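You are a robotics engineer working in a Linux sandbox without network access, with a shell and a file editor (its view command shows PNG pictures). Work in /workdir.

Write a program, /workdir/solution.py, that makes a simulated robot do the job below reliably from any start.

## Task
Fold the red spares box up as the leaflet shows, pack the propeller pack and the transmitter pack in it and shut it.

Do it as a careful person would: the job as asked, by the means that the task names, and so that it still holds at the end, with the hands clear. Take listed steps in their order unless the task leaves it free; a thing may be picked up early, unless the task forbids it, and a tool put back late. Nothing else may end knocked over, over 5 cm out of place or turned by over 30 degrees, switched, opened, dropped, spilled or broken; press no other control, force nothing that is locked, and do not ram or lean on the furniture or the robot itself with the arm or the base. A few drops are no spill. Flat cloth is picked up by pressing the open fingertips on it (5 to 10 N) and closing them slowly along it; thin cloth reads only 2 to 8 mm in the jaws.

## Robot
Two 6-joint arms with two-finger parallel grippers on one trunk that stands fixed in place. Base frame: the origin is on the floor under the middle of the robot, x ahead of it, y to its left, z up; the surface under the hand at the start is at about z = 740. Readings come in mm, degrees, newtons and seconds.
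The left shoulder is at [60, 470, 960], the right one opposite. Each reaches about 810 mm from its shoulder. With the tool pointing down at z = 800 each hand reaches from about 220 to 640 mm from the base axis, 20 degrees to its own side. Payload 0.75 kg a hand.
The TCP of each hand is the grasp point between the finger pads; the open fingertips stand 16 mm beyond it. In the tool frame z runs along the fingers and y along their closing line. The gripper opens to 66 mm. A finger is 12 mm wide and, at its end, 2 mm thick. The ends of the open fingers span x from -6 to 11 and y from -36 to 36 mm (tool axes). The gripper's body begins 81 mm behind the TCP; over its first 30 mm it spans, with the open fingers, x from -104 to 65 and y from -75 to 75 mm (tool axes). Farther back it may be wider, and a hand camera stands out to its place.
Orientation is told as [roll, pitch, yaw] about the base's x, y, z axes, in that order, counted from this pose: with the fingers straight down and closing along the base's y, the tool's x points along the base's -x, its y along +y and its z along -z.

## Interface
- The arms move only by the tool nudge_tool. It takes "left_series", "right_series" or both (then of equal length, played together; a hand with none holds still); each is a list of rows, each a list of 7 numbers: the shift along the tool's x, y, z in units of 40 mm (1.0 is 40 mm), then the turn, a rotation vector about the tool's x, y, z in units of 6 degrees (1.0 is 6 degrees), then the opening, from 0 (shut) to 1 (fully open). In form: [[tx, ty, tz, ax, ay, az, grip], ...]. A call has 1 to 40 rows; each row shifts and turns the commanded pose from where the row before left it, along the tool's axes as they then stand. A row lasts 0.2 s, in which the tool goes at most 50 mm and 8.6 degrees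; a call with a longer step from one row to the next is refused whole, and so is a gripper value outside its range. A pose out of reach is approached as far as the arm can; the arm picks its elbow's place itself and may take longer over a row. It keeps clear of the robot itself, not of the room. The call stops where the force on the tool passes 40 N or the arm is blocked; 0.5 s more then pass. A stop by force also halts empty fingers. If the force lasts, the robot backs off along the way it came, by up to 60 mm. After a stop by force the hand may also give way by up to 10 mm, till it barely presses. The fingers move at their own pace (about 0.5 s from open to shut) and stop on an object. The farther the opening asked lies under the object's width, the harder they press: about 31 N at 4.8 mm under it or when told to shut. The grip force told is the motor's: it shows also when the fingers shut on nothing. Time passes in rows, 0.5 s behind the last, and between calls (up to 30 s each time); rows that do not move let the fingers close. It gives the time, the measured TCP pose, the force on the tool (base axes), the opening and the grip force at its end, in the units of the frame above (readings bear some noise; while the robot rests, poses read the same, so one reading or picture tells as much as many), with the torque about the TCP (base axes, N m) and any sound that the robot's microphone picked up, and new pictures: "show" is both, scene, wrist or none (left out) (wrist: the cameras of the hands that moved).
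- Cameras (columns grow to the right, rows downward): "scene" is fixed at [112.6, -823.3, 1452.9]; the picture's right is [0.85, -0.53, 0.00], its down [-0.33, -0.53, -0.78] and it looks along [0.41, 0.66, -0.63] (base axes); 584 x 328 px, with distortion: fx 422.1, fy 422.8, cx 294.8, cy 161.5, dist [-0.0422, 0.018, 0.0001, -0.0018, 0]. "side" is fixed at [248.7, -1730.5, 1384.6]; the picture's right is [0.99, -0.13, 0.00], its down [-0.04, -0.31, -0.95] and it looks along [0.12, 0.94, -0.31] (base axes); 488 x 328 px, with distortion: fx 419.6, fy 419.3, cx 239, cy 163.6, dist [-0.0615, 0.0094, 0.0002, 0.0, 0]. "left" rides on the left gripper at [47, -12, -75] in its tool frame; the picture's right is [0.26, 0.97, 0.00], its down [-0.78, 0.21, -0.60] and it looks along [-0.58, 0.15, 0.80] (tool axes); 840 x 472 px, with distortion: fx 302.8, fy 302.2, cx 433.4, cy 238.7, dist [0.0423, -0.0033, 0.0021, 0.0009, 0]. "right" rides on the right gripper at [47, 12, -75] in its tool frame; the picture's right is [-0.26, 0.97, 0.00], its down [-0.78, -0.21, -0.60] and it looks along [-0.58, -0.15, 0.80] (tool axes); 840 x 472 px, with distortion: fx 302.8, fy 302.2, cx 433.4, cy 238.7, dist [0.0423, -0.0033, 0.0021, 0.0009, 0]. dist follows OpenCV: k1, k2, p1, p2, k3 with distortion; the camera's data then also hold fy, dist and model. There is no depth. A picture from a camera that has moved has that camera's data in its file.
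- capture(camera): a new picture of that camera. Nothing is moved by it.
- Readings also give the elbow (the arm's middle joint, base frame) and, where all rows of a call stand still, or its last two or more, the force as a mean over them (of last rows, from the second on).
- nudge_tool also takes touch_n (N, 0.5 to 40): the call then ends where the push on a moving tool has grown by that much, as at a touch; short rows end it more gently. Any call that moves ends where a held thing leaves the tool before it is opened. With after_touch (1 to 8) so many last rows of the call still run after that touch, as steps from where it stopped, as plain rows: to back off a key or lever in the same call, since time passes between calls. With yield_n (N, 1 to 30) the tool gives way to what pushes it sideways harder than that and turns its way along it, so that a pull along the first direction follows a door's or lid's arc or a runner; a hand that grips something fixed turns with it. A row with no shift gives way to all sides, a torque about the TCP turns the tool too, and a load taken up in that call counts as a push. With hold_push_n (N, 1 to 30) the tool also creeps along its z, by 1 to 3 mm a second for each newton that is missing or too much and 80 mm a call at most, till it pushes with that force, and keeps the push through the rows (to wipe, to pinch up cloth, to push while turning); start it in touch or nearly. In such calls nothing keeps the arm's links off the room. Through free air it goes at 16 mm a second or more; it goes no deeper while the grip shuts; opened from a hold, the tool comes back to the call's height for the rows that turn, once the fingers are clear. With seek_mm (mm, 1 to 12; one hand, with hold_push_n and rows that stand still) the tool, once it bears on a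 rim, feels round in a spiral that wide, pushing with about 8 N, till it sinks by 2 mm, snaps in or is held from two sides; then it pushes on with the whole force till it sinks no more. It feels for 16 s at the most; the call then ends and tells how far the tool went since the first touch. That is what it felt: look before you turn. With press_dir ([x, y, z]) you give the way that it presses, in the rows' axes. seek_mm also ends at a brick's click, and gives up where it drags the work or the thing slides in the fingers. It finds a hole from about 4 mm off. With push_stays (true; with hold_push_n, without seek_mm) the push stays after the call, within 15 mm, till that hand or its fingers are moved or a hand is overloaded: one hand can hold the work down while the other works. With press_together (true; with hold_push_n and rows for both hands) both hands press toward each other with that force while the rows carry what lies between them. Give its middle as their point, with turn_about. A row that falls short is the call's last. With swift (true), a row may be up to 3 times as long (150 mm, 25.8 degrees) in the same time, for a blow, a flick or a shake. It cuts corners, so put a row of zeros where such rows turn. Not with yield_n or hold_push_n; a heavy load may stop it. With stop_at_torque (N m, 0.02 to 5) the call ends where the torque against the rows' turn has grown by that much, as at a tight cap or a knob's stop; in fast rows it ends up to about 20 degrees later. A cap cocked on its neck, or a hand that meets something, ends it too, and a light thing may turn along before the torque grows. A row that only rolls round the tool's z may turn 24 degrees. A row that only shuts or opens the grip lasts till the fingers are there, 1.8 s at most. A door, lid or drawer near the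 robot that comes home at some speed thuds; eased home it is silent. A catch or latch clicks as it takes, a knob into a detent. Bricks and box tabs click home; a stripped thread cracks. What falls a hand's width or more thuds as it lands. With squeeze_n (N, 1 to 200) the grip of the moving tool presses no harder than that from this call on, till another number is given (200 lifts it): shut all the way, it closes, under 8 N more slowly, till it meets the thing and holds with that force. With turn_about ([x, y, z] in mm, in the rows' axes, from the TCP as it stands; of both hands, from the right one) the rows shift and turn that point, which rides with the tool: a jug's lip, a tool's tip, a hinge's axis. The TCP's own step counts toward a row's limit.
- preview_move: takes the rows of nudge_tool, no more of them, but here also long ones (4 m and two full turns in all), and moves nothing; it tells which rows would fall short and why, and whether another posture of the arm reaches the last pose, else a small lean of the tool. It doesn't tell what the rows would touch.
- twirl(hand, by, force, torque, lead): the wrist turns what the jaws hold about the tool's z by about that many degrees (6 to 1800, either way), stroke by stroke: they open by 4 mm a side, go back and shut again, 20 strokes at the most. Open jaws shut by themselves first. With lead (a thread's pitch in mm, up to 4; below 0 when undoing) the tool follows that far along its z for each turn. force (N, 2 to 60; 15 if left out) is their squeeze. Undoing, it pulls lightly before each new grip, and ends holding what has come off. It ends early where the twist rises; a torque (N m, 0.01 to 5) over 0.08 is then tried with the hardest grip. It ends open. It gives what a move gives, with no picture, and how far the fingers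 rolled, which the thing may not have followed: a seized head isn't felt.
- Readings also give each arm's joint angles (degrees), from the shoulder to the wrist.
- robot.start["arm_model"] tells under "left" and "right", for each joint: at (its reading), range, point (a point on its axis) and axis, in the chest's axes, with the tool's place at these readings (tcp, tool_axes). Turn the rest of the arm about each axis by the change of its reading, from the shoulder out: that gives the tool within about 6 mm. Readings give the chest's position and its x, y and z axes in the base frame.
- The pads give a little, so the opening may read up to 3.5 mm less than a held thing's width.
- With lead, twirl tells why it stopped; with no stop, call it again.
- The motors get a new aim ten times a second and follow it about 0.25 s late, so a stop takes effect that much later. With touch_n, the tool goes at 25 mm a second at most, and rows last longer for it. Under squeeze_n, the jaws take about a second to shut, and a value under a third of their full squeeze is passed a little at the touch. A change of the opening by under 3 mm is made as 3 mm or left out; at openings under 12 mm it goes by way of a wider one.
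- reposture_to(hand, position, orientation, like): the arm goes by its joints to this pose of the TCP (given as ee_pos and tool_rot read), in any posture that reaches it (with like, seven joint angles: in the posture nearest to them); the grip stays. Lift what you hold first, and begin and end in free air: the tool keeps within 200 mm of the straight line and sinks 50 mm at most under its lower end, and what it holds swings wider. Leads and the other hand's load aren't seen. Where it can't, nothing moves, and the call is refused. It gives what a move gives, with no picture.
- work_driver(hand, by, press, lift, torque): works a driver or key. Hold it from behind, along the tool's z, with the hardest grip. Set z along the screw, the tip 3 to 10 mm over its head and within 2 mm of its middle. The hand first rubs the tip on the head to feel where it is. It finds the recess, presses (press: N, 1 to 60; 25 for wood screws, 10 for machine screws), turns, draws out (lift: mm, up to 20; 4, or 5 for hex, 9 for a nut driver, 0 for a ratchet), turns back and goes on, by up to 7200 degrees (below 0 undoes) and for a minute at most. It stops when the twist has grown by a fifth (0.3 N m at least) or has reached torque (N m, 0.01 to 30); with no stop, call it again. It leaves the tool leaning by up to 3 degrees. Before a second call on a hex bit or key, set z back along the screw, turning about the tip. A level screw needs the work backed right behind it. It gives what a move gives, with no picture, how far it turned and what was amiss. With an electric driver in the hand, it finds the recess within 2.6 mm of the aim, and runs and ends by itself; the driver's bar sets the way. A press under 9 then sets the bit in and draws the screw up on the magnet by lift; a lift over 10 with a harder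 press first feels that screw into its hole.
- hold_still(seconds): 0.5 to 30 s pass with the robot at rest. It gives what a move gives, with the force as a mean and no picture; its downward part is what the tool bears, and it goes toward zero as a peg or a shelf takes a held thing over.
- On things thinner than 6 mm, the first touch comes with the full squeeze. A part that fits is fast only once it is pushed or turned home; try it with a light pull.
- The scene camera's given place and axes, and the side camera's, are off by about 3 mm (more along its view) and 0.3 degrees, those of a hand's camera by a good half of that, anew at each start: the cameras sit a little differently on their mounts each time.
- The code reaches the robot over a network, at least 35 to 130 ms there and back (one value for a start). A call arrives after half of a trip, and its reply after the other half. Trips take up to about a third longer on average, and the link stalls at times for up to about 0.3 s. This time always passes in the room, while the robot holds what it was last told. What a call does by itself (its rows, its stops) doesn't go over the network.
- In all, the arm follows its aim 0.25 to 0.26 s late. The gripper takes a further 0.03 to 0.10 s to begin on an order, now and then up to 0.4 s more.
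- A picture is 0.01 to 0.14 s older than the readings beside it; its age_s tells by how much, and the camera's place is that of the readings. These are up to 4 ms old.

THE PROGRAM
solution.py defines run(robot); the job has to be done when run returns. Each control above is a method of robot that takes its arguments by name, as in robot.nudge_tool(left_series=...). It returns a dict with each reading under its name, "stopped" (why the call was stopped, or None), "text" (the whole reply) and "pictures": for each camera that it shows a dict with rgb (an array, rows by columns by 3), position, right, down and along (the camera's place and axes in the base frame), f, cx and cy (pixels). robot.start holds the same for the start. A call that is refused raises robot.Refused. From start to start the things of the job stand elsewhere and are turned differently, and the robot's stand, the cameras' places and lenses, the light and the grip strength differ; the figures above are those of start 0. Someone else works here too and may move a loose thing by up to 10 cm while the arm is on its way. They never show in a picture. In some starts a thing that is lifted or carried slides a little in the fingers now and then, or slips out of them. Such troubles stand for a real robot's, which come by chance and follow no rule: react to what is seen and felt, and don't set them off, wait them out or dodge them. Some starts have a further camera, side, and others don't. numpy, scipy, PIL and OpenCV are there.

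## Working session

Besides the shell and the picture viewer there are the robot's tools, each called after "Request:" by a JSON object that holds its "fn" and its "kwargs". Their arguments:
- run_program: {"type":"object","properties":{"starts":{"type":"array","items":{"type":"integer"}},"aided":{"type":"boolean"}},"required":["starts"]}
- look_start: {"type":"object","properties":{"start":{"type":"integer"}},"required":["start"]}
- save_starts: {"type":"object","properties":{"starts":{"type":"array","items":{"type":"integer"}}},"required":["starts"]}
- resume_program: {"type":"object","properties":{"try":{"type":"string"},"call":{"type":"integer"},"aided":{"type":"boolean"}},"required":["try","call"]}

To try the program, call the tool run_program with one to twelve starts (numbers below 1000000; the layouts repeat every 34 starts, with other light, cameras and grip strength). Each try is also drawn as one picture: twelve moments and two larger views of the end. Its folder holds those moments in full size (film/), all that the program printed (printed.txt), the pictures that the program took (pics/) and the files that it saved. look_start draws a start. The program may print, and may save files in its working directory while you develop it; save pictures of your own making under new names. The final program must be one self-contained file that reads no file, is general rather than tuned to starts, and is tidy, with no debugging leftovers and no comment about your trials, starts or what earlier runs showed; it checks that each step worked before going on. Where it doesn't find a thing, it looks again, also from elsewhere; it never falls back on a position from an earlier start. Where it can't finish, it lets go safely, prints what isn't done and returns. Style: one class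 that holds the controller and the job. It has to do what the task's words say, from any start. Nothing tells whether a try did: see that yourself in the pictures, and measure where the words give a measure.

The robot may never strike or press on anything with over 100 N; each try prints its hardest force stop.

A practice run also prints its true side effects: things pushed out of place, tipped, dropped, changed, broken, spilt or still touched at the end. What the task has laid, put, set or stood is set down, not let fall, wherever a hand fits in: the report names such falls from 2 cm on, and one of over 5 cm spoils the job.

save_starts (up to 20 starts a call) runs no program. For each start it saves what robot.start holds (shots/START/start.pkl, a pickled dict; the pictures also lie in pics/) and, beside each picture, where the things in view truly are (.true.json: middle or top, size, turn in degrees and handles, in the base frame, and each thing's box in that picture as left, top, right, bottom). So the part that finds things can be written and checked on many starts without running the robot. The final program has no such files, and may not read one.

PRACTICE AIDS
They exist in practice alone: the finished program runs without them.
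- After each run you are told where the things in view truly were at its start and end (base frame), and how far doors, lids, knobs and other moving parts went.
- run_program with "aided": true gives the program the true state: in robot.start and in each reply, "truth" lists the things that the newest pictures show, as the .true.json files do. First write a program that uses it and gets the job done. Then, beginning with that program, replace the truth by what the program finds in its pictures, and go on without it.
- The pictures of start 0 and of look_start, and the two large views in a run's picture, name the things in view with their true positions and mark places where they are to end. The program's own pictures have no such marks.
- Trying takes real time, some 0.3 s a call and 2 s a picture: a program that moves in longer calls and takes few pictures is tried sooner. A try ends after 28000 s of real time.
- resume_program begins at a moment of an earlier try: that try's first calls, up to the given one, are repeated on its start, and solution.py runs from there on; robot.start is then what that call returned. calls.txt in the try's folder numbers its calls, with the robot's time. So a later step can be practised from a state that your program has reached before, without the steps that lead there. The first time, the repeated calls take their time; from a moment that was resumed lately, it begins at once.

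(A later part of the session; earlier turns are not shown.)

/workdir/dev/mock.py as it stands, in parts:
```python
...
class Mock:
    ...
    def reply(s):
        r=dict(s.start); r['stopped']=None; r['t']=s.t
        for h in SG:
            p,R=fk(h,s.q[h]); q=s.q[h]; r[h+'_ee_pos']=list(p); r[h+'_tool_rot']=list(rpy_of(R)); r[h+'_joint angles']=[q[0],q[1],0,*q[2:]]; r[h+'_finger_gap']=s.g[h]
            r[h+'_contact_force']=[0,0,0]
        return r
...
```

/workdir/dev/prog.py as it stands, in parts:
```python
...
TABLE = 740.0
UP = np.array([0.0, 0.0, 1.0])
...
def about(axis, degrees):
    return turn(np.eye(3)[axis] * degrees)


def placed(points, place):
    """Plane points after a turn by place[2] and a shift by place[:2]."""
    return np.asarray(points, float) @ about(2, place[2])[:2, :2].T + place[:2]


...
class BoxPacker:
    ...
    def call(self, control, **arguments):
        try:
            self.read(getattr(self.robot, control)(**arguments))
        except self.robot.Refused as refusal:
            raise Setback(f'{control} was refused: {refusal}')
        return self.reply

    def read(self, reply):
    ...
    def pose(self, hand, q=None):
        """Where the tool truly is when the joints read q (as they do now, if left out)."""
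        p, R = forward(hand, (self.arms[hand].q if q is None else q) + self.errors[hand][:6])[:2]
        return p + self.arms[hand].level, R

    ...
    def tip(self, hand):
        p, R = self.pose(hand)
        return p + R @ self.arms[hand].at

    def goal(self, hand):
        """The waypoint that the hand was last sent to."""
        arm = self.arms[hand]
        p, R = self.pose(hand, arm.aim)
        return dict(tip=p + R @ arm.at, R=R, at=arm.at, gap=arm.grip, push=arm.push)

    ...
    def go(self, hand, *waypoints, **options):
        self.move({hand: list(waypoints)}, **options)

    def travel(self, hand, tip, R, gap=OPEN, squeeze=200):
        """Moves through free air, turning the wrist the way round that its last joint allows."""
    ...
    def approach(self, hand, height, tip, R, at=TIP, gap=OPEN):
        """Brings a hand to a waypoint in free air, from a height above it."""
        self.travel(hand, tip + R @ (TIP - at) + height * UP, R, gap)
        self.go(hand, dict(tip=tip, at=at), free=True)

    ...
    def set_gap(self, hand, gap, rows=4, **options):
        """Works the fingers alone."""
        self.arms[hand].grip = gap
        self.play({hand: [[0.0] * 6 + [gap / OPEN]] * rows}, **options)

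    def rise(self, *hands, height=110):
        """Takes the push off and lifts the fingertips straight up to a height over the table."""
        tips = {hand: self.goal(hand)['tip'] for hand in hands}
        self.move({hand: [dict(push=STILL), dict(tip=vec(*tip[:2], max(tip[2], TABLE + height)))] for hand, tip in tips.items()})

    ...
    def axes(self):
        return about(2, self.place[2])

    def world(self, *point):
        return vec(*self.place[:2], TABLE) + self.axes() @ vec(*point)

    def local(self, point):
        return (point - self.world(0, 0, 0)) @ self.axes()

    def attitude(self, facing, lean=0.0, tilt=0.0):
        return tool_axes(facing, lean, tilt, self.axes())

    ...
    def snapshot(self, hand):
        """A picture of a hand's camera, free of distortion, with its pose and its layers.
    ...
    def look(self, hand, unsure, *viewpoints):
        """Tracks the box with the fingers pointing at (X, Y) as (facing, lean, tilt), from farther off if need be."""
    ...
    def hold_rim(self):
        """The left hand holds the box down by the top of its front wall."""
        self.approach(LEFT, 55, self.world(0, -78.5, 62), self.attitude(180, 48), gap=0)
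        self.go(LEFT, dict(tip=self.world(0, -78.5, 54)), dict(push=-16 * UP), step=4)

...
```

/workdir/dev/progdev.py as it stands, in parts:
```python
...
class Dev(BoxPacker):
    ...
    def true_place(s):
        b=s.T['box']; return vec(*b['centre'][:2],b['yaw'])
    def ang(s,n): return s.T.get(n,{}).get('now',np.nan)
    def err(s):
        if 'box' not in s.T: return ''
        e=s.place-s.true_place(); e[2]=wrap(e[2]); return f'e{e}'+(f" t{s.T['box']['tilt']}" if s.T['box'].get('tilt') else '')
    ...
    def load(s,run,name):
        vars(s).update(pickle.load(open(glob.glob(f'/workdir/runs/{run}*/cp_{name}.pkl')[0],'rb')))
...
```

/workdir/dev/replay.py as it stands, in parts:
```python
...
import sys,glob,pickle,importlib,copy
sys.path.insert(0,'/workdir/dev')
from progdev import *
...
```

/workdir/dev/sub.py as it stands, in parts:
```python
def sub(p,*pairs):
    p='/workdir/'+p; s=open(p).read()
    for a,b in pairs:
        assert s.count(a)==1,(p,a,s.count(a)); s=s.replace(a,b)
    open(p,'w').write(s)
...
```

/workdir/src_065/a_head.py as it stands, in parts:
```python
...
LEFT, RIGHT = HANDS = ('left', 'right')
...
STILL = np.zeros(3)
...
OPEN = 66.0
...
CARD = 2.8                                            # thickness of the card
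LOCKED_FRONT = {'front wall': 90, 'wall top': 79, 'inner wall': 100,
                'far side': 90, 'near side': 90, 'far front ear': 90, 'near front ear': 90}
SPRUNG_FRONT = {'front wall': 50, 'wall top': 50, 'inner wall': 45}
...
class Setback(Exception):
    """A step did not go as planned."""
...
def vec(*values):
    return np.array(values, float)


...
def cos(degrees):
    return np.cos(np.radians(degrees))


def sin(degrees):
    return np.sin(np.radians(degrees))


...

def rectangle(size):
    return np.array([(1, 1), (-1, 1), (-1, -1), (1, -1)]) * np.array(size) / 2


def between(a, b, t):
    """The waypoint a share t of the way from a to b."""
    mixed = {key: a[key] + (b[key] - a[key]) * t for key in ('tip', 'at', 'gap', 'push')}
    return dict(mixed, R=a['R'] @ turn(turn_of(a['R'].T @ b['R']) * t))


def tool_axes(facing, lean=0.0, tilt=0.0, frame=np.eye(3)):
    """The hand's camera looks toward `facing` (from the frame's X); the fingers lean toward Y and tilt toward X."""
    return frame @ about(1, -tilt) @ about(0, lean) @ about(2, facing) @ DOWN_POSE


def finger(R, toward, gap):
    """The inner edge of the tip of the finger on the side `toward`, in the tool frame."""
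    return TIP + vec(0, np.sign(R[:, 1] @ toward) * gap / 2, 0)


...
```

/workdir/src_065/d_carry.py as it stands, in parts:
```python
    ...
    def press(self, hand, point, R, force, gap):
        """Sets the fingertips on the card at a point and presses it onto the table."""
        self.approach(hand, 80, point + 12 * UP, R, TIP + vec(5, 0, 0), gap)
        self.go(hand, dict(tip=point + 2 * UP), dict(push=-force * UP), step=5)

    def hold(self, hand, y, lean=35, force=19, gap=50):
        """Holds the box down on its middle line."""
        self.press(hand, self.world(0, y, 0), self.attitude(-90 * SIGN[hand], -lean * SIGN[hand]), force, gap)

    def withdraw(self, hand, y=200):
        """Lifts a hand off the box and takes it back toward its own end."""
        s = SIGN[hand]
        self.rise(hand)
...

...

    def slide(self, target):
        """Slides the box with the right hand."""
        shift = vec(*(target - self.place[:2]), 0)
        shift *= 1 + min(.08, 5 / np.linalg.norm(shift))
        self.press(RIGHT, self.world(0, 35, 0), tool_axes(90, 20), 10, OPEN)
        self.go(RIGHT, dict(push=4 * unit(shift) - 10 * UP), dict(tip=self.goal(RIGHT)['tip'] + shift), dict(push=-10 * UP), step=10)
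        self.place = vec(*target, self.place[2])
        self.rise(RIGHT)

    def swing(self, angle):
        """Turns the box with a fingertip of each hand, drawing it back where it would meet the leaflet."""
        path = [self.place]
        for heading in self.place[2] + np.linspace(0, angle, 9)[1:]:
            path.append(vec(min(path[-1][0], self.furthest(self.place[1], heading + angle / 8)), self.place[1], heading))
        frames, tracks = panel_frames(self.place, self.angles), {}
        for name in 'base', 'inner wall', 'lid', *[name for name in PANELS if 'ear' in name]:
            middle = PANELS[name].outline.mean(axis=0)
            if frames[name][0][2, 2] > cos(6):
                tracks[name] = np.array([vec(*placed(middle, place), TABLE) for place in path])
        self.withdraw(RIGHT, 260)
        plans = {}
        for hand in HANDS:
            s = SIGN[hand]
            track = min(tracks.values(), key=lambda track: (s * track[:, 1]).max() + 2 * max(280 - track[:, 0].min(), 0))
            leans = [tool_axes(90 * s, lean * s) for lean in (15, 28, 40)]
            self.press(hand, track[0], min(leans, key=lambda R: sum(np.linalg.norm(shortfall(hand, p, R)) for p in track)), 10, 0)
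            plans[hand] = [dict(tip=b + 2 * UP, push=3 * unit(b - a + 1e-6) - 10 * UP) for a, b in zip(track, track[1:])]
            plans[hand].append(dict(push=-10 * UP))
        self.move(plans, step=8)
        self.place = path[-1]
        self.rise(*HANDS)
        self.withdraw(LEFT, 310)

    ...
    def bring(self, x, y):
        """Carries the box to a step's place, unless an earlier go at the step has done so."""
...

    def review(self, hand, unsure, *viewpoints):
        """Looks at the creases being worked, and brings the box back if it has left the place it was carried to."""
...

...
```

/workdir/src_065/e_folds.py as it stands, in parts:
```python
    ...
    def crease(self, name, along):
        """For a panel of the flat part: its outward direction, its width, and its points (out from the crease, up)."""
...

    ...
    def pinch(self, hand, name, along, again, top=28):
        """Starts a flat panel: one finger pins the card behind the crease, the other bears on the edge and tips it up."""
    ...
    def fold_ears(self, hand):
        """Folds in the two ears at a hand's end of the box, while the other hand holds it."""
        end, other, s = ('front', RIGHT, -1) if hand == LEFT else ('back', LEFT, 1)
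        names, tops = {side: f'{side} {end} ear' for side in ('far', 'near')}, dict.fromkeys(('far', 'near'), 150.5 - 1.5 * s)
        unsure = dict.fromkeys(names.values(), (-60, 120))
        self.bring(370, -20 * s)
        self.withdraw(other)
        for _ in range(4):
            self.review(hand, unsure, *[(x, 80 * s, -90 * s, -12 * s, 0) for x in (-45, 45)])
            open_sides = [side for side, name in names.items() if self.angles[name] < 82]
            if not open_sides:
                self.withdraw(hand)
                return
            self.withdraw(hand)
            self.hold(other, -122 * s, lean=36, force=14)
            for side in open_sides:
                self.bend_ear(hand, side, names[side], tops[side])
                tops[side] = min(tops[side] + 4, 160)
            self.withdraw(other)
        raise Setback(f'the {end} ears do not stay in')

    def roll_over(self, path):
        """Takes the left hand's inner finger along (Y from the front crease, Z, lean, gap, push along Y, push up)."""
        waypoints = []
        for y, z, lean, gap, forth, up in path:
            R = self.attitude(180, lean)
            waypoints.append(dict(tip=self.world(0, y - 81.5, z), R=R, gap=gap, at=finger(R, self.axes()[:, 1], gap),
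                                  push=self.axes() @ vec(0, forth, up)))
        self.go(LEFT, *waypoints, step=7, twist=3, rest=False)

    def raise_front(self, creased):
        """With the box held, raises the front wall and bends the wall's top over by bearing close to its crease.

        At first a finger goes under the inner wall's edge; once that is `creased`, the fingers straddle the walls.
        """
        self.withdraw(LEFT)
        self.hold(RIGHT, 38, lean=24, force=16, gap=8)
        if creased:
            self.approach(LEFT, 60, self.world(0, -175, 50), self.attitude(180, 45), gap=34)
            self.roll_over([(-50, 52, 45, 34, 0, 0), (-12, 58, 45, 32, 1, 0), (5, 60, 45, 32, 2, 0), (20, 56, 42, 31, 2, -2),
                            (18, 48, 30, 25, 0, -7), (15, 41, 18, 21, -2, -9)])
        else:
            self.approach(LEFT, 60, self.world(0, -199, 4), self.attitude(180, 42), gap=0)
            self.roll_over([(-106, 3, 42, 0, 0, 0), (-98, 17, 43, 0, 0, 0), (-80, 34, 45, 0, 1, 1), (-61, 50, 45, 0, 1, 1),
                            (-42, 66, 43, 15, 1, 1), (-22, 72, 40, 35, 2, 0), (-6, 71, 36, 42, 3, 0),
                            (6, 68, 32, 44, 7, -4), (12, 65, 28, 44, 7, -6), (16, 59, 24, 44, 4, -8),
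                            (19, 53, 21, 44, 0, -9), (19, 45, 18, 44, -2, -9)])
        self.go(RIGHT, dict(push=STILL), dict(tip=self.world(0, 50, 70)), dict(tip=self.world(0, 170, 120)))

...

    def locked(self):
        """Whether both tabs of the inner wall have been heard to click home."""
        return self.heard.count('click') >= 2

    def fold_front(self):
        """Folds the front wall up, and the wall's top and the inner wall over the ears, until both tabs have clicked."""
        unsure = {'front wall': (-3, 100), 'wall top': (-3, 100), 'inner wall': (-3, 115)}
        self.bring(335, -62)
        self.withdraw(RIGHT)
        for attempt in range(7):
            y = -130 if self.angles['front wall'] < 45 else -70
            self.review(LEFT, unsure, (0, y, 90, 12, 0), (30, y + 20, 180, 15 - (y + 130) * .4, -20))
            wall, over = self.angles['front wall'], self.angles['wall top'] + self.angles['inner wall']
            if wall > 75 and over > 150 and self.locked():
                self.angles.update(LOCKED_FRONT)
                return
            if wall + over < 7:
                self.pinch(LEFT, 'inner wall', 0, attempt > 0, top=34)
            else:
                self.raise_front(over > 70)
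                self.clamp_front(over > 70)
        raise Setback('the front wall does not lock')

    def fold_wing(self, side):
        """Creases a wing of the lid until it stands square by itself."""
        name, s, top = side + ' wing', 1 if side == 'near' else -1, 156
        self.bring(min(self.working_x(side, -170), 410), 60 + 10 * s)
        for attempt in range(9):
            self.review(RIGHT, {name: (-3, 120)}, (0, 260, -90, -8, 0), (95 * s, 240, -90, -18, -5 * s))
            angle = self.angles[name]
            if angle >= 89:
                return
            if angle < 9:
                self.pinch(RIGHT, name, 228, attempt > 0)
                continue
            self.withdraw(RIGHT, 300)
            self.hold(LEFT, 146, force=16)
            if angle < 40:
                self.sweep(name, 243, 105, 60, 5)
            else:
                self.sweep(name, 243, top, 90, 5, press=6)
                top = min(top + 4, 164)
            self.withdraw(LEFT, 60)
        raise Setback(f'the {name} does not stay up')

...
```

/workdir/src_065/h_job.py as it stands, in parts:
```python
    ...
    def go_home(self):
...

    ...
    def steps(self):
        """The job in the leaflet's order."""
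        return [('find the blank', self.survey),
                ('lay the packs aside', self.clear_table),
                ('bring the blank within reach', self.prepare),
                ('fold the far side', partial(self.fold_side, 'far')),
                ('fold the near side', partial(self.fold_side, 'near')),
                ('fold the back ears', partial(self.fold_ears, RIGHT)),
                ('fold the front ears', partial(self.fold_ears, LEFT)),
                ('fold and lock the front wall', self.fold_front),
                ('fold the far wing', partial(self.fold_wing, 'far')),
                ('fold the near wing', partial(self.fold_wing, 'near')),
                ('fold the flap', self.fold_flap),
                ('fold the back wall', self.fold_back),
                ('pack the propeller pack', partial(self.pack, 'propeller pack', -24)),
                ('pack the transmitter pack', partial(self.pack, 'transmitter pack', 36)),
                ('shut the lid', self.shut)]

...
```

```bash
cd /workdir && cat > /tmp/ed.py <<'EOF'
import sys; sys.path.insert(0,'/workdir/dev')
from sub import *
sub('src/d_carry.py',("self.press(RIGHT, self.world(0, 35, 0), tool_axes(90, 20), 10, OPEN)","self.press(RIGHT, self.world(0, 18, 0), tool_axes(90, 20), 10, OPEN)"))
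sub('src/e_folds.py',
("""        names, tops = {side: f'{side} {end} ear' for side in ('far', 'near')}, dict.fromkeys(('far', 'near'), 150.5 - 1.5 * s)
""","""        names = {side: f'{side} {end} ear' for side in ('far', 'near')}
        tops, enough = dict.fromkeys(names, 154 + 2 * s), 83.5 + 1.5 * s
"""),
("if self.angles[name] < 82]","if self.angles[name] < enough]"),
("""            self.hold(other, -122 * s, lean=36, force=14)
""","""            if self.angles['front wall'] > 75:
                self.hold_rim()
            else:
                self.hold(other, -122 * s, lean=36, force=14)
"""),
("tops[side] = min(tops[side] + 4, 160)","tops[side] = min(tops[side] + 4, 162)"),
("""    def roll_over(self, path):""",'''    def mend_ears(self):
        """Folds the back ears in again if the work since has pushed them out, for they would jam the back wall."""
        unsure = dict.fromkeys(('far back ear', 'near back ear'), (40, 110))
        self.look(RIGHT, unsure, (-45, 80, -90, -12, 0), (45, 80, -90, -12, 0))
        if min(self.angles[name] for name in unsure) < 82:
            self.fold_ears(RIGHT)
        self.bring(380, 70)

    def roll_over(self, path):'''))
between('src/e_folds.py',"    def raise_front(self, creased):","    def locked(self):",'''    def crease_front(self):
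        """A finger under the inner wall's edge swings the front wall up square and lets it return to a slant."""
        self.approach(LEFT, 60, self.world(0, -199, 4), self.attitude(180, 42), gap=0)
        self.roll_over([(-106, 3, 42, 0, 0, 0), (-98, 17, 43, 0, 0, 0)]
                       + [(*arc(99, angle), lean, 0, forth, up) for angle, lean, forth, up in
                          ((20, 44, 0, 1), (32, 45, 1, 2), (45, 45, 2, 2), (58, 45, 2, 1), (71, 42, 3, 0), (84, 38, 3, 0), (97, 34, 3, 0))])
        self.call('hold_still', seconds=3)
        self.roll_over([(*arc(99, angle), lean, 0, 0, 0) for angle, lean in ((80, 38), (60, 45), (40, 48))] + [(-110, 70, 45, 0, 0, 0)])
        self.angles.update({'front wall': 43, 'wall top': 1, 'inner wall': 17})

    def bend_front(self, creased):
        """Raises the slanting front wall and bends the wall's top over by bearing close to its crease.

        Once that is `creased`, the fingers straddle the walls instead.
        """
        if creased:
            self.approach(LEFT, 60, self.world(0, -175, 50), self.attitude(180, 45), gap=34)
            self.roll_over([(-50, 52, 45, 34, 0, 0), (-12, 58, 45, 32, 1, 0), (5, 60, 45, 32, 2, 0), (20, 56, 42, 34, 2, -2),
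                            (21, 47, 25, 38, 0, -7)])
        else:
            self.approach(LEFT, 60, self.world(0, -185, 36), self.attitude(180, 50), gap=0)
            self.roll_over([(*arc(80, 30), 52, 0, 0, 0), (*arc(68.5, 32), 55, 0, 0, 0), (*arc(68.5, 45), 53, 0, 1, 1),
                            (*arc(68.5, 58), 50, 10, 2, 1), (*arc(68.5, 70), 46, 25, 3, 1), (*arc(68.5, 82), 42, 38, 4, 0),
                            (1, 70, 39, 42, 6, -1)])
            for waypoint in (7, 69, 36, 44, 12, -6), (14, 65, 32, 44, 12, -11), (19, 57, 26, 44, 6, -12), (20, 47, 18, 44, -1, -9):
                self.roll_over([waypoint])

    def clamp_front(self):
        """Takes the inner wall down, squeezes it against the front wall and leans it until its tabs click home."""
        self.roll_over([(24, 40, 12, 42, 0, -7), (28, 28, 6, 42, 0, -7), (32, 15, 2, 41, 0, -5), (32, 6, 1, 40, 0, -3)])
        self.roll_over([(24, 6, 1, 30, -1, -1), (15, 6, 1, 19, -1, 0), (5, 6, 1, 0, 0, 0)])
        self.set_gap(LEFT, 0, squeeze_n=200)
        for slack in 5, 8, 11:                                  # tabs that catch on the floor come free with some slack
            if self.arms[LEFT].gap > 11.5:
                self.set_gap(LEFT, self.arms[LEFT].gap + slack, 3)
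                self.set_gap(LEFT, 0)
        for lean in -4, -9, -14:
            if not self.locked():
                self.go(LEFT, dict(R=self.attitude(180, lean)), twist=2)
        self.go(LEFT, dict(gap=30), {}, dict(gap=50, R=self.attitude(180), at=finger(self.attitude(180), self.axes()[:, 1], 20)))
        self.rise(LEFT)
        self.angles.update(LOCKED_FRONT if self.locked() else SPRUNG_FRONT)

''')
between('src/e_folds.py',"    def fold_front(self):","    def fold_wing(self",'''    def fold_front(self):
        """Folds the front wall up, and the wall's top and the inner wall over the ears, until both tabs have clicked."""
        unsure, presses = {'front wall': (-3, 100), 'wall top': (-3, 100), 'inner wall': (-3, 115)}, 0
        self.bring(335, -62)
        for attempt in range(12):
            self.withdraw(RIGHT)
            y = -130 if self.angles['front wall'] < 35 else -70
            self.review(LEFT, unsure, (0, y, 90, 12, 0), (30, y + 20, 180, 15 - (y + 130) * .4, -20))
            wall, over = self.angles['front wall'], self.angles['wall top'] + self.angles['inner wall']
            if wall > 75 and over > 150:
                self.angles.update(LOCKED_FRONT)
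                if self.locked() or presses == 2:
                    return
                presses += 1
                self.press(LEFT, self.world(0, -81, 54), self.attitude(90, 3), 12 + 7 * presses, OPEN)
                self.rise(LEFT)
            elif wall + over < 7:
                self.pinch(LEFT, 'inner wall', 0, attempt > 0, top=34)
            else:
                self.withdraw(LEFT)
                self.hold(RIGHT, 38, lean=24, force=16, gap=8)
                self.crease_front() if wall < 28 else self.bend_front(over > 70)
                self.go(RIGHT, dict(push=STILL), dict(tip=self.world(0, 50, 70)), dict(tip=self.world(0, 170, 120)))
                self.rise(LEFT, height=150) if wall < 28 else self.clamp_front()
        raise Setback('the front wall does not lock')

''')
sub('src/a_head.py',("def rectangle(size):",'''def arc(radius, angle):
    """Y and Z of a point on the front wall's line, from its crease, when the wall stands at an angle."""
    return -radius * cos(angle), CARD / 2 + radius * sin(angle)


def rectangle(size):'''))
sub('src/h_job.py',("""                ('fold the back wall', self.fold_back),""","""                ('check the back ears', self.mend_ears),
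                ('fold the back wall', self.fold_back),"""))
EOF
python3 /tmp/ed.py && cat > /tmp/w2.py <<'EOF'
def spy(s):
    ro=s.roll_over; sg=s.set_gap; go=s.go; on=[0]
    def log(tag):
        R=s.pose(LEFT)[1]; z=s.axes().T@R[:,2]
        print(f"  ~{s.n} {tag} tip{np.round(s.local(s.tip(LEFT))+vec(0,81.5,0))[1:]} l{np.degrees(np.arctan2(z[1],-z[2])):.0f} g{s.arms[LEFT].gap:.1f}/{s.reply['left_grip_force']:.0f} F{np.round(s.arms[LEFT].force@s.axes())[1:]} fw{s.ang('front wall'):.0f} wt{s.ang('wall top'):.0f} iw{s.ang('inner wall'):.0f}",s.err())
    def roll(path): ro(path); log('roll')
    def gap(*a,**k):
        sg(*a,**k)
        if on[0]: log('gap')
    def go2(h,*w,**k):
        go(h,*w,**k)
        if on[0] and (k.get('twist')==2 or w[0].get('gap')==30): log('lean')
    cf=s.clamp_front
    def clamp():
        on[0]=1
        try: cf()
        finally: on[0]=0
    s.roll_over=roll; s.set_gap=gap; s.go=go2; s.clamp_front=clamp
    mk=s.mark
    def mark(name):
        keep={k:vars(s).pop(k) for k in ('roll_over','set_gap','go','clamp_front','mark')}
        mk(name); vars(s).update(keep)
    s.mark=mark
EOF
cat /tmp/w2.py > /tmp/p.py; cat >> /tmp/p.py <<'EOF'
def script(s):
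    s.load('065_start13','6'); s.read(s.robot.start); s.go_home(); s.snapshot(LEFT); s.place=s.true_place(); s.station=(335,-62); s.arrival=s.place
    s.angles['inner wall']=12; s.arms[LEFT].level=vec(0,0,1.5); spy(s)
    s.fold_front()
EOF
./b.sh /tmp/p.py; head -3 runs/068_start13/calls.txt; grep -n "reposture" runs/068_start13/calls.txt | tail -3; cat dev/cond.py
```

```text
1 1.1 s reposture_to
2 2.9 s reposture_to
3 4.7 s nudge_tool
2:2 2.9 s reposture_to
404:404 858.8 s reposture_to
405:405 861.2 s reposture_to
import sys,re
full=sys.argv[1] if len(sys.argv)>1 else ''; buf=[]; k=0
def flush(tag):
    global buf
    if full and str(k) in full.split(','): print('\n'.join(l[:170] for l in buf)); print(tag)
    else:
        out=[]; last=None
        for l in buf:
            if l.startswith(' see'):
                m=re.match(r' see (\d+) (\w) (FAILED)? ?(\d+)/(\d+) \[(.*?)\] e\[(.*?)\](.*)',l); e=[float(x) for x in m[7].split()] if m else [0,0,0]
                if not m: out.append(l[:60]); continue
                a=[x for x in m[8].split()]; keep=[]
                for x in a:
                    mm=re.match(r'(\w+)=(-?\d+)/(-?\d+|nan)',x)
                    if not mm: keep.append(x)
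                    elif mm[3]=='nan' or abs(int(mm[2])-int(mm[3]))>4: keep.append(x)
                    elif abs(int(mm[3]))>3: keep.append(mm[1]+mm[3])
                t=' '.join(keep)+(' FAILED' if m[3] else '')+(f' e{e}' if max(abs(e[0]),abs(e[1]))>6 or abs(e[2])>2 else '')
                out.append('.' if t==last or not t else t); last=t
            elif l.startswith(' pack'):
                m=re.search(r'\] \[(.*?)\]',l); e=[abs(float(x)) for x in m[1].split()] if m else [9]
                out.append(l.split()[2][0] if max(e)<6 else l.strip())
            elif l.startswith(' pinch'): out.append('p'+l.split()[-1])
            else: out.append(re.sub(r"[\[\]',]",'',l.strip())[:150])
        print(tag,' | '.join(out))
    buf=[]
for l in sys.stdin:
    l=l.rstrip()
    if l.startswith('=='): w=l.split(); flush(f'{w[1]}@{w[4]}'); k+=1
    else: buf.append(l)
if buf: flush('end')
```

Request:
{"fn": "resume_program", "kwargs": {"try": "runs/065_start13", "call": 403, "aided": true}}

```text
start 13: the program ran to its end; ended at 1645 s after 364 calls; force stops 0; side effects: kit box front is still touched; kit box inner is still touched; picture: runs/070_start13/film.png
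truly, at the start (base frame, mm): red spares box middle [464.0, 21.0, 741.0], turned 179.0 degrees; propeller pack middle [343.0, 286.0, 749.0], turned 35.0 degrees; red spares box inside top [464.0, 19.0, 743.0], turned 179.0 degrees; transmitter pack middle [496.0, 297.0, 749.0], turned -170.0 degrees; red spares box right side middle [352.0, 23.0, 741.0], turned to 0.0 degrees (shut 90.0, open 0.0); red spares box right back ear middle [351.0, -84.0, 741.0], turned to 0.0 degrees (shut 90.0, open 0.0); red spares box back wall middle [463.0, -86.0, 741.0], turned to -0.0 degrees (shut 90.0, open 0.0); red spares box right front ear middle [354.0, 131.0, 741.0], turned to -0.0 degrees (shut 90.0, open 0.0); red spares box right lid wing middle [359.0, -190.0, 741.0], turned to 0.0 degrees (shut 90.0, open 0.0); red spares box inner wall middle [467.0, 186.0, 741.0], turned to -0.0 degrees (shut 90.0, open 0.0); red spares box front wall middle [466.0, 128.0, 741.0], turned to -0.0 degrees (shut 90.0, open 0.0); red spares box lid middle [461.0, -188.0, 741.0], turned to 0.0 degrees (shut 90.0, open 0.0); red spares box wall top middle [467.0, 157.0, 741.0], turned to -0.0 degrees (shut 90.0, open 0.0); red spares box left side middle [577.0, 19.0, 741.0], turned to 0.0 degrees (shut 90.0, open 0.0); red spares box left back ear middle [575.0, -88.0, 741.0], turned to 0.0 degrees (shut 90.0, open 0.0); red spares box left lid wing middle [562.0, -193.0, 741.0], turned to 0.0 degrees (shut 90.0, open 0.0)
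truly, at the end (base frame, mm): red spares box middle [336.0, -56.0, 742.0], turned -175.0 degrees; propeller pack middle [383.0, 288.0, 749.0], turned 0.0 degrees; red spares box inside top [336.0, -57.0, 743.0], turned -175.0 degrees; transmitter pack middle [496.0, 297.0, 749.0], turned -170.0 degrees; red spares box front wall middle [329.0, 29.0, 767.0], turned to 83.7 degrees (shut 90.0, open 0.0); red spares box inner wall middle [331.0, 6.0, 781.0], turned to 72.3 degrees (shut 90.0, open 0.0); red spares box wall top middle [329.0, 28.0, 794.0], turned to 61.4 degrees (shut 90.0, open 0.0); red spares box left front ear middle [386.0, 27.0, 767.0], turned to 89.2 degrees (shut 90.0, open 0.0); red spares box right front ear middle [272.0, 18.0, 767.0], turned to 89.3 degrees (shut 90.0, open 0.0); red spares box left side middle [422.0, -49.0, 767.0], turned to 89.7 degrees (shut 90.0, open 0.0); red spares box right side middle [249.0, -63.0, 767.0], turned to 90.0 degrees (shut 90.0, open 0.0); red spares box lid middle [353.0, -264.0, 742.0], turned to 0.0 degrees (shut 90.0, open 0.0); red spares box back wall middle [344.0, -163.0, 742.0], turned to -0.0 degrees (shut 90.0, open 0.0); red spares box left back ear middle [400.0, -132.0, 767.0], turned to 84.2 degrees (shut 90.0, open 0.0); red spares box right back ear middle [284.0, -141.0, 767.0], turned to 84.4 degrees (shut 90.0, open 0.0); red spares box right lid wing middle [252.0, -276.0, 742.0], turned to 0.8 degrees (shut 90.0, open 0.0)
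truly, parts that move: red spares box right side turns from 90 (shut) to 0 (open) degrees: 0 at the start, 0 to 91.5 on the way, 90 at the end; red spares box right back ear turns from 90 (shut) to 0 (open) degrees: 0 at the start, 0 to 85.6 on the way, 84.4 at the end; red spares box back wall turns from 90 (shut) to 0 (open) degrees: -0 at the start, -0.9 to 0.6 on the way, -0 at the end; red spares box right front ear turns from 90 (shut) to 0 (open) degrees: -0 at the start, -0 to 104.5 on the way, 89.3 at the end; red spares box right lid wing turns from 90 (shut) to 0 (open) degrees: 0 at the start, 0 to 0.8 on the way, 0.8 at the end; red spares box inner wall turns from 90 (shut) to 0 (open) degrees: -0 at the start, -0 to 81.6 on the way, 72.3 at the end; red spares box front wall turns from 90 (shut) to 0 (open) degrees: -0 at the start, -0 to 91.1 on the way, 83.7 at the end; red spares box lid turns from 90 (shut) to 0 (open) degrees: 0 at the start, -0.2 to 0 on the way, 0 at the end
```

```bash
cd /workdir && cat runs/070_start13/o.txt | cut -c1-170 | head -75
```

```text
   jump 331 left ['<module>', 'run', 'script', 'go_home']
   jump 332 right ['<module>', 'run', 'script', 'go_home']
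 see 340 l  317/345 [ 336.3  -64.7 -177.8] e[ 2.3 -0.7  0.2] fw=3/0 wt=-3/1 iw=11/15
  ~348 roll tip[ 13. 101.] l34 g0.0/17 F[-9.  2.] fw81 wt8 iw29 e[2.3 0.3 0.2]
  ~350 roll tip[-110.   69.] l45 g0.0/16 F[ 5. -6.] fw44 wt1 iw17 e[2.3 1.3 0.2]
 see 358 l  278/325 [ 334.8  -65.8 -178. ] e[ 0.8 -0.8  0. ] fw=43/43 wt=3/1 iw=15/17 nfe=85/89
  ~366 roll tip[ 2. 71.] l39 g41.6/0 F[-9.  4.] fw90 wt2 iw17 e[ 0.8 -0.8  0. ]
  ~367 roll tip[ 8. 69.] l36 g44.2/0 F[-12.   6.] fw91 wt11 iw27 e[ 0.8 -0.8  0. ]
  ~368 roll tip[15. 64.] l32 g44.6/0 F[-12.  10.] fw91 wt31 iw34 e[0.8 0.2 0. ]
  ~369 roll tip[18. 56.] l26 g45.0/0 F[-12.  15.] fw91 wt60 iw34 e[0.8 0.2 0. ]
  ~370 roll tip[18. 56.] l18 g44.6/0 F[-13.  20.] fw91 wt62 iw35 e[0.8 0.2 0. ]
  ~372 roll tip[29.  4.] l1 g40.3/2 F[-12.   5.] fw88 wt95 iw43 e[  0.8 -10.8  -1. ]
  ~373 lean tip[3. 3.] l1 g37.1/19 F[10. -4.] fw88 wt86 iw55 e[ -0.2 -14.8   0. ] t1
  ~373 roll tip[3. 3.] l1 g37.1/19 F[10. -4.] fw88 wt86 iw55 e[ -0.2 -14.8   0. ] t1
  ~374 gap tip[3. 4.] l1 g36.6/18 F[ 9. -3.] fw87 wt84 iw59 e[ -0.2 -14.8   0. ] t1
  ~375 gap tip[4. 4.] l1 g41.9/0 F[12. -4.] fw74 wt51 iw28 e[-0.2 -7.8  0. ]
  ~376 gap tip[4. 4.] l1 g33.4/21 F[ 5. -0.] fw73 wt34 iw41 e[-1.2 -3.8  0. ] t1
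  ~377 gap tip[3. 5.] l1 g41.4/0 F[ 5. -4.] fw58 wt44 iw29 e[-1.2  5.2  0. ]
  ~378 gap tip[6. 9.] l2 g17.3/20 F[5. 0.] fw63 wt28 iw30 e[-2.2 15.2 -1. ] t1
  ~379 gap tip[5. 9.] l1 g28.3/0 F[-0. -2.] fw56 wt40 iw28 e[-3.2 16.2  0. ]
  ~380 gap tip[ 7. 14.] l2 g12.2/21 F[5. 3.] fw68 wt22 iw24 e[-4.2 16.2 -1. ]
  ~381 lean tip[ 9. 17.] l-2 g9.1/22 F[ 2. 10.] fw76 wt15 iw23 e[-5.2 15.2 -2. ] t1
  ~382 lean tip[10. 19.] l-7 g8.3/21 F[-5.  5.] fw82 wt13 iw22 e[-5.2 14.2 -2. ] t1
  ~383 lean tip[12. 20.] l-12 g7.0/21 F[4. 7.] fw89 wt11 iw21 e[-5.2 14.2 -2. ] t1
  ~384 lean tip[5. 5.] l0 g50.2/0 F[ 1. -1.] fw47 wt33 iw24 e[-4.2 20.2 -2. ]
 see 391 l  341/375 [ 339.6  -85.2 -176.5] e[ 0.6 -1.2 -0.5] fw=46/47 wt=32/33 iw=28/24 nfe=85/89
 see 395 r  160/160 [ 340.5  -84.  -176.4] e[ 1.5 -0.  -0.4] 
 see 402 r  157/157 [ 338.5  -63.7 -176.5] e[ 1.5  0.3 -0.5] 
 see 408 l  327/379 [ 338.   -64.2 -176.8] e[ 1.  -0.2 -0.8] fw=46/47 wt=31/33 iw=29/24
  ~416 roll tip[ 3. 71.] l39 g41.8/0 F[-8.  3.] fw70 wt45 iw27 e[ 1.  -0.2  0.2]
  ~417 roll tip[10. 68.] l36 g44.6/0 F[-8.  4.] fw72 wt52 iw30 e[ 1.  -0.2  0.2]
  ~418 roll tip[14. 58.] l32 g45.0/0 F[-8.  4.] fw72 wt67 iw37 e[ 1.  -0.2  0.2]
  ~419 roll tip[17. 51.] l26 g45.3/1 F[-8. 10.] fw76 wt74 iw42 e[ 1.  -0.2  0.2]
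  ~420 roll tip[20. 47.] l18 g45.8/2 F[-7. 13.] fw80 wt69 iw52 e[ 1.  -0.2  0.2]
  ~422 roll tip[29.  3.] l0 g37.8/15 F[-14.   4.] fw87 wt82 iw59 e[-1.  -9.2 -0.8]
  ~423 lean tip[4. 3.] l1 g36.3/18 F[14. -4.] fw86 wt75 iw68 e[ -1.  -13.2  -0.8]
  ~423 roll tip[4. 3.] l1 g36.3/18 F[14. -4.] fw86 wt75 iw68 e[ -1.  -13.2  -0.8]
  ~424 gap tip[3. 3.] l1 g36.0/18 F[ 5. -4.] fw86 wt73 iw70 e[ -1.  -14.2   0.2]
  ~425 gap tip[4. 4.] l1 g44.5/13 F[13. -0.] fw75 wt57 iw58 e[ -1.  -10.2  -0.8]
  ~426 gap tip[4. 4.] l1 g43.4/20 F[9. 0.] fw74 wt49 iw67 e[ -1.  -10.2   0.2] t1
  ~427 gap tip[4. 4.] l1 g51.5/0 F[ 6. -4.] fw58 wt47 iw36 e[-2.  -0.2  0.2] t1
  ~428 gap tip[6. 9.] l2 g17.8/18 F[ 2. -1.] fw63 wt23 iw36 e[-5.  14.8 -0.8] t1
  ~429 gap tip[5. 9.] l2 g28.6/0 F[ 0. -3.] fw56 wt35 iw36 e[-5.  15.8 -0.8]
  ~430 gap tip[ 8. 14.] l2 g12.5/21 F[7. 2.] fw68 wt16 iw30 e[-6.  16.8 -1.8]
  ~431 lean tip[10. 18.] l-2 g8.6/20 F[-5.  8.] fw77 wt11 iw26 e[-7.  15.8 -1.8] t1
  ~432 lean tip[12. 19.] l-7 g7.7/21 F[4. 8.] fw84 wt9 iw25 e[-7.  15.8 -1.8] t1
  ~433 lean tip[12. 20.] l-12 g7.2/21 F[11. 10.] fw89 wt8 iw24 e[-7.  13.8 -1.8] t1
  ~434 lean tip[5. 4.] l0 g49.8/0 F[ 0. -2.] fw47 wt29 iw31 e[-5.  18.8 -1.8]
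 see 441 l  304/344 [ 343.7  -83.1 -175.2] e[ 0.7 -1.1 -0.2] fw=47/47 wt=34/29 iw=26/31 nfe=85/89
  ~449 roll tip[ 3. 70.] l40 g41.8/0 F[-9.  4.] fw69 wt41 iw35 e[ 1.7 -0.1 -0.2]
  ~450 roll tip[ 9. 67.] l37 g44.8/0 F[-8.  4.] fw72 wt46 iw38 e[ 1.7 -0.1 -0.2]
  ~451 roll tip[14. 57.] l32 g45.0/0 F[-8.  4.] fw72 wt61 iw46 e[ 1.7 -0.1 -0.2]
  ~452 roll tip[16. 51.] l26 g45.1/1 F[-9. 10.] fw75 wt66 iw52 e[ 1.7 -0.1 -0.2]
  ~453 roll tip[18. 48.] l18 g45.8/2 F[-9. 14.] fw79 wt62 iw61 e[ 1.7 -0.1 -0.2]
  ~455 roll tip[29.  3.] l1 g40.2/2 F[-14.   5.] fw86 wt78 iw59 e[ 1.7 -9.1 -0.2]
  ~456 lean tip[4. 3.] l1 g36.6/18 F[16. -3.] fw86 wt65 iw75 e[  0.7 -13.1  -0.2]
  ~456 roll tip[4. 3.] l1 g36.6/18 F[16. -3.] fw86 wt65 iw75 e[  0.7 -13.1  -0.2]
  ~457 gap tip[4. 3.] l1 g36.5/17 F[13. -4.] fw86 wt64 iw77 e[  0.7 -13.1  -0.2]
  ~458 gap tip[4. 3.] l1 g41.8/1 F[ 8. -4.] fw75 wt40 iw41 e[ 0.7 -9.1 -0.2]
  ~459 gap tip[5. 7.] l2 g19.8/21 F[ 7. -2.] fw62 wt21 iw44 e[-4.3 14.9 -0.2] t1
  ~460 gap tip[5. 7.] l1 g27.8/0 F[ 3. -3.] fw56 wt28 iw41 e[-4.3 15.9 -0.2]
  ~461 gap tip[ 6. 10.] l2 g15.7/21 F[ 1. -0.] fw65 wt18 iw37 e[-4.3 15.9 -1.2]
  ~462 gap tip[ 6. 11.] l2 g26.7/0 F[-2. -1.] fw57 wt28 iw37 e[-4.3 16.9 -0.2]
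  ~463 gap tip[ 8. 15.] l2 g10.9/21 F[9. 3.] fw69 wt13 iw30 e[-5.3 16.9 -1.2]
  ~464 lean tip[12. 19.] l-2 g6.7/21 F[13. 10.] fw80 wt7 iw25 e[-6.3 15.9 -1.2] t1
  ~465 lean tip[12. 19.] l-7 g6.2/21 F[-7.  6.] fw86 wt6 iw24 e[-6.3 14.9 -2.2] t1
  ~466 lean tip[12. 21.] l-12 g5.8/21 F[-15.   4.] fw91 wt8 iw21 e[-6.3 13.9 -2.2] t1
  ~467 lean tip[6. 4.] l0 g49.8/1 F[11. -0.] fw46 wt29 iw32 e[-6.3 19.9 -1.2]
 see 474 l  310/347 [ 350.3 -102.7 -173.9] e[0.3 0.3 0.1] fw=47/46 wt=35/29 iw=25/32 nfe=85/89
 see 478 r  148/148 [ 351.5 -102.5 -173.8] e[1.5 0.5 0.2] wt=35/29 iw=25/32
 see 492 r  153/154 [ 350.9 -102.2 -174.3] e[ 1.9 -0.2 -0.3] wt=35/29 iw=25/32
 see 506 r  150/150 [ 350.  -101.2 -174.7] e[ 1.  -0.2  0.3] wt=35/29 iw=25/32
 see 520 r  150/150 [ 349.7 -100.7 -175. ] e[1.7 0.3 0. ] wt=35/29 iw=25/32
 see 534 r  151/151 [ 348.8  -99.8 -175.4] e[ 1.8  0.2 -0.4] wt=35/29 iw=25/32
 see 541 r  159/159 [ 337.4  -62.3 -174.8] e[2.4 0.7 0.2] wt=35/29 iw=25/32
```

```bash
cd /workdir && cat > /tmp/ed.py <<'EOF'
import sys; sys.path.insert(0,'/workdir/dev')
from sub import *
between('src/e_folds.py',"    def clamp_front(self):","    def locked(self):",'''    def clamp_front(self):
        """Takes the inner wall down, squeezes it against the front wall and leans it until its tabs click home."""
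        arm, upright = self.arms[LEFT], self.attitude(180)
        self.roll_over([(22, 44, 14, 32, 0, -8), (24, 30, 6, 28, 0, -8), (26, 16, 2, 29, 0, -6), (27, 6, 1, 29, 0, -3)])
        self.roll_over([(21, 6, 1, 23, -1, -1), (13, 6, 1, 15, -1, 0), (5, 6, 1, 0, 0, 0)])
        self.set_gap(LEFT, 0, squeeze_n=200)
        for slack in 4, 6, 8:                                   # tabs that catch on the floor come free with some slack
            if 11.5 < arm.gap < 24:
                self.set_gap(LEFT, arm.gap + slack, 3)
                self.set_gap(LEFT, 0)
        for lean in -4, -9, -14:
            if arm.gap < 24 and not self.locked():
                self.go(LEFT, dict(R=self.attitude(180, lean)), twist=2)
        self.go(LEFT, dict(gap=arm.gap + 20), {}, dict(gap=OPEN, R=upright, at=finger(upright, self.axes()[:, 1], 20)))
        self.rise(LEFT)
        self.angles.update(LOCKED_FRONT if self.locked() else SPRUNG_FRONT)

''')
between('src/d_carry.py',"    def slide(self, target):","    def swing(self, angle):",'''    def slide(self, target, angle=0.0):
        """Slides the box with the right hand, and turns it by an angle."""
        start, place = self.world(0, 18, 0), vec(*target, self.place[2] + angle)
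        shift, R = vec(*placed((0, 18), place), TABLE) - start, tool_axes(90 - angle / 2, frame=np.eye(3))
        shift *= 1 + min(.08, 5 / np.linalg.norm(shift))
        R = about(2, -angle / 2) @ tool_axes(90, 20)
        self.press(RIGHT, start, R, 10, OPEN)
        self.go(RIGHT, dict(push=4 * shift / max(np.linalg.norm(shift), 10) - 10 * UP),
                dict(tip=self.goal(RIGHT)['tip'] + shift, R=about(2, angle) @ R), dict(push=-10 * UP), step=10, twist=3)
        self.place = place
        self.rise(RIGHT)

''')
sub('src/d_carry.py',("        shift, R = vec(*placed((0, 18), place), TABLE) - start, tool_axes(90 - angle / 2, frame=np.eye(3))\n","        shift = vec(*placed((0, 18), place), TABLE) - start\n"))
EOF
python3 /tmp/ed.py; cat /tmp/w2.py > /tmp/p.py; cat >> /tmp/p.py <<'EOF'
def script(s):
    s.load('065_start13','6'); s.read(s.robot.start); s.go_home(); s.snapshot(LEFT); s.place=s.true_place(); s.station=(335,-62); s.arrival=s.place
    s.angles['inner wall']=12; s.arms[LEFT].level=vec(0,0,1.5); spy(s)
    cf=s.clamp_front; n=[0]
    def once():
        cf(); n[0]+=1
        if n[0]==2 and not s.locked(): raise Setback('enough')
    s.clamp_front=once
    try: s.fold_front()
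    except Setback as e: print(e)
    s.rise(*HANDS); s.travel(LEFT, vec(370,230,TABLE+150), tool_axes(-90,-15))
    for a,d in (6,(0,0)),(25,(20,0)),(-31,(0,20)),(-6,(0,0)):
        s.look(RIGHT, {}, (0, 95, -90, -12, 0)); s.slide(s.place[:2]+d,a); print('sent',s.place)
    s.look(RIGHT, {}, (0, 95, -90, -12, 0))
EOF
./b.sh /tmp/p.py
```

```text
(no output)
```

Request:
{"fn": "resume_program", "kwargs": {"try": "runs/065_start13", "call": 403, "aided": true}}

```text
start 13: the program ran to its end; ended at 1058 s after 87 calls; force stops 0; side effects: none; picture: runs/071_start13/film.png
truly, at the start (base frame, mm): red spares box middle [464.0, 21.0, 741.0], turned 179.0 degrees; propeller pack middle [343.0, 286.0, 749.0], turned 35.0 degrees; red spares box inside top [464.0, 19.0, 743.0], turned 179.0 degrees; transmitter pack middle [496.0, 297.0, 749.0], turned -170.0 degrees; red spares box right side middle [352.0, 23.0, 741.0], turned to 0.0 degrees (shut 90.0, open 0.0); red spares box right back ear middle [351.0, -84.0, 741.0], turned to 0.0 degrees (shut 90.0, open 0.0); red spares box back wall middle [463.0, -86.0, 741.0], turned to -0.0 degrees (shut 90.0, open 0.0); red spares box right front ear middle [354.0, 131.0, 741.0], turned to -0.0 degrees (shut 90.0, open 0.0); red spares box right lid wing middle [359.0, -190.0, 741.0], turned to 0.0 degrees (shut 90.0, open 0.0); red spares box inner wall middle [467.0, 186.0, 741.0], turned to -0.0 degrees (shut 90.0, open 0.0); red spares box front wall middle [466.0, 128.0, 741.0], turned to -0.0 degrees (shut 90.0, open 0.0); red spares box lid middle [461.0, -188.0, 741.0], turned to 0.0 degrees (shut 90.0, open 0.0); red spares box wall top middle [467.0, 157.0, 741.0], turned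 to -0.0 degrees (shut 90.0, open 0.0); red spares box left side middle [577.0, 19.0, 741.0], turned to 0.0 degrees (shut 90.0, open 0.0); red spares box left back ear middle [575.0, -88.0, 741.0], turned to 0.0 degrees (shut 90.0, open 0.0); red spares box left lid wing middle [562.0, -193.0, 741.0], turned to 0.0 degrees (shut 90.0, open 0.0)
truly, at the end (base frame, mm): red spares box middle [351.0, -68.0, 741.0], turned -175.0 degrees; propeller pack middle [383.0, 288.0, 749.0], turned 0.0 degrees; red spares box inside top [351.0, -69.0, 743.0], turned -175.0 degrees; transmitter pack middle [496.0, 297.0, 749.0], turned -170.0 degrees; red spares box right back ear middle [300.0, -153.0, 767.0], turned to 85.3 degrees (shut 90.0, open 0.0); red spares box left back ear middle [416.0, -143.0, 767.0], turned to 84.9 degrees (shut 90.0, open 0.0); red spares box back wall middle [360.0, -174.0, 742.0], turned to 0.0 degrees (shut 90.0, open 0.0); red spares box lid middle [370.0, -276.0, 742.0], turned to -0.0 degrees (shut 90.0, open 0.0); red spares box right side middle [264.0, -76.0, 767.0], turned to 90.1 degrees (shut 90.0, open 0.0); red spares box right lid wing middle [269.0, -289.0, 742.0], turned to 0.3 degrees (shut 90.0, open 0.0); red spares box left side middle [437.0, -60.0, 767.0], turned to 90.0 degrees (shut 90.0, open 0.0); red spares box left lid wing middle [471.0, -270.0, 742.0], turned to 0.2 degrees (shut 90.0, open 0.0); red spares box wall top middle [343.0, 11.0, 793.0], turned to 79.9 degrees (shut 90.0, open 0.0); red spares box left front ear middle [400.0, 16.0, 767.0], turned to 89.6 degrees (shut 90.0, open 0.0); red spares box front wall middle [343.0, 14.0, 767.0], turned to 89.5 degrees (shut 90.0, open 0.0); red spares box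 inner wall middle [344.0, 7.0, 769.0], turned to 99.2 degrees (shut 90.0, open 0.0)
truly, parts that move: red spares box right side turns from 90 (shut) to 0 (open) degrees: 0 at the start, 0 to 90.2 on the way, 90.1 at the end; red spares box right back ear turns from 90 (shut) to 0 (open) degrees: 0 at the start, 0 to 85.6 on the way, 85.3 at the end; red spares box back wall turns from 90 (shut) to 0 (open) degrees: -0 at the start, -0.8 to 1.7 on the way, 0 at the end; red spares box right front ear turns from 90 (shut) to 0 (open) degrees: -0 at the start, -0 to 102.4 on the way, 89.6 at the end; red spares box right lid wing turns from 90 (shut) to 0 (open) degrees: 0 at the start, 0 to 0.3 on the way, 0.3 at the end; red spares box inner wall turns from 90 (shut) to 0 (open) degrees: -0 at the start, -0 to 109 on the way, 99.2 at the end; red spares box front wall turns from 90 (shut) to 0 (open) degrees: -0 at the start, -0 to 91 on the way, 89.5 at the end; red spares box lid turns from 90 (shut) to 0 (open) degrees: 0 at the start, -0.1 to 0 on the way, -0 at the end
```

```bash
cd /workdir && cat runs/071_start13/o.txt | cut -c1-170 | head -75
```

```text
   jump 331 left ['<module>', 'run', 'script', 'go_home']
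   jump 332 right ['<module>', 'run', 'script', 'go_home']
 see 340 l  315/343 [ 336.   -64.7 -177.8] e[ 2.  -0.7  0.2] fw=3/0 wt=-3/1 iw=11/15
  ~348 roll tip[ 13. 101.] l34 g0.0/17 F[-9.  2.] fw81 wt8 iw29 e[ 2.  -0.7  0.2]
  ~350 roll tip[-111.   69.] l45 g0.0/16 F[ 5. -6.] fw44 wt1 iw17 e[2.  0.3 0.2]
 see 358 l  284/327 [ 334.7  -65.  -178. ] e[0.7 0.  0. ] fw=43/43 wt=3/1 iw=15/17 nfe=85/89
  ~366 roll tip[ 2. 71.] l40 g41.6/0 F[-8.  4.] fw90 wt2 iw17 e[ 0.7 -1.   0. ]
  ~367 roll tip[ 9. 69.] l36 g44.2/0 F[-11.   4.] fw91 wt11 iw28 e[ 1.7 -1.   0. ]
  ~368 roll tip[15. 64.] l32 g44.6/0 F[-12.   9.] fw91 wt32 iw35 e[ 1.7 -1.   0. ]
  ~369 roll tip[18. 56.] l26 g45.1/1 F[-10.  12.] fw91 wt61 iw35 e[ 1.7 -1.   0. ]
  ~370 roll tip[18. 55.] l18 g44.6/0 F[-13.  19.] fw91 wt62 iw37 e[ 1.7 -1.   0. ]
  ~372 roll tip[23.  5.] l1 g29.0/3 F[-11.   6.] fw90 wt97 iw59 e[ 0.7 -5.   0. ]
  ~373 roll tip[5. 6.] l1 g18.7/15 F[12. -1.] fw89 wt79 iw89 e[-0.3 -4.   0. ] t1
  ~374 gap tip[5. 6.] l1 g13.1/16 F[ 9. -1.] fw90 wt71 iw104 e[-0.3 -1.   0. ] t1
  ~375 gap tip[5. 6.] l1 g17.3/0 F[ 9. -3.] fw90 wt70 iw105 e[-0.3 -1.   0. ]
  ~376 gap tip[4. 7.] l1 g8.3/21 F[9. 0.] fw90 wt71 iw109 e[-0.3  1.   0. ]
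  ~377 lean tip[5. 8.] l-4 g8.6/21 F[6. 0.] fw90 wt76 iw104 e[-1.3  1.   0. ] t1
   ! 378 heard click, click
  ~378 lean tip[ 6. 10.] l-9 g9.3/21 F[-11.   1.] fw90 wt80 iw101 e[-1.3  3.   0. ] t2
 see 386 l  293/302 [ 337.8  -80.9 -177.7] e[ 0.8 -0.9  0.3] fw=89/90 wt=90/80 iw=99/99
 see 390 r  144/145 [ 338.2  -79.6 -177.5] e[1.2 0.4 0.5] 
sent [ 338.2  -79.6 -171.5]
 see 397 r  141/142 [ 339.3  -78.9 -177.5] e[1.3 0.1 0.5] 
sent [ 359.3  -78.9 -152.5]
 see 404 r  141/141 [ 360.1  -77.4 -171. ] e[ 2.1  0.6 -0. ] 
sent [ 360.1  -57.4 -202. ]
 see 411 r  128/129 [ 353.6  -66.1 -174.3] e[ 1.6  0.9 -0.3] 
sent [ 353.6  -66.1 -180.3]
 see 418 r  142/143 [ 352.   -67.5 -174.8] e[1.  0.5 0.2] 
```

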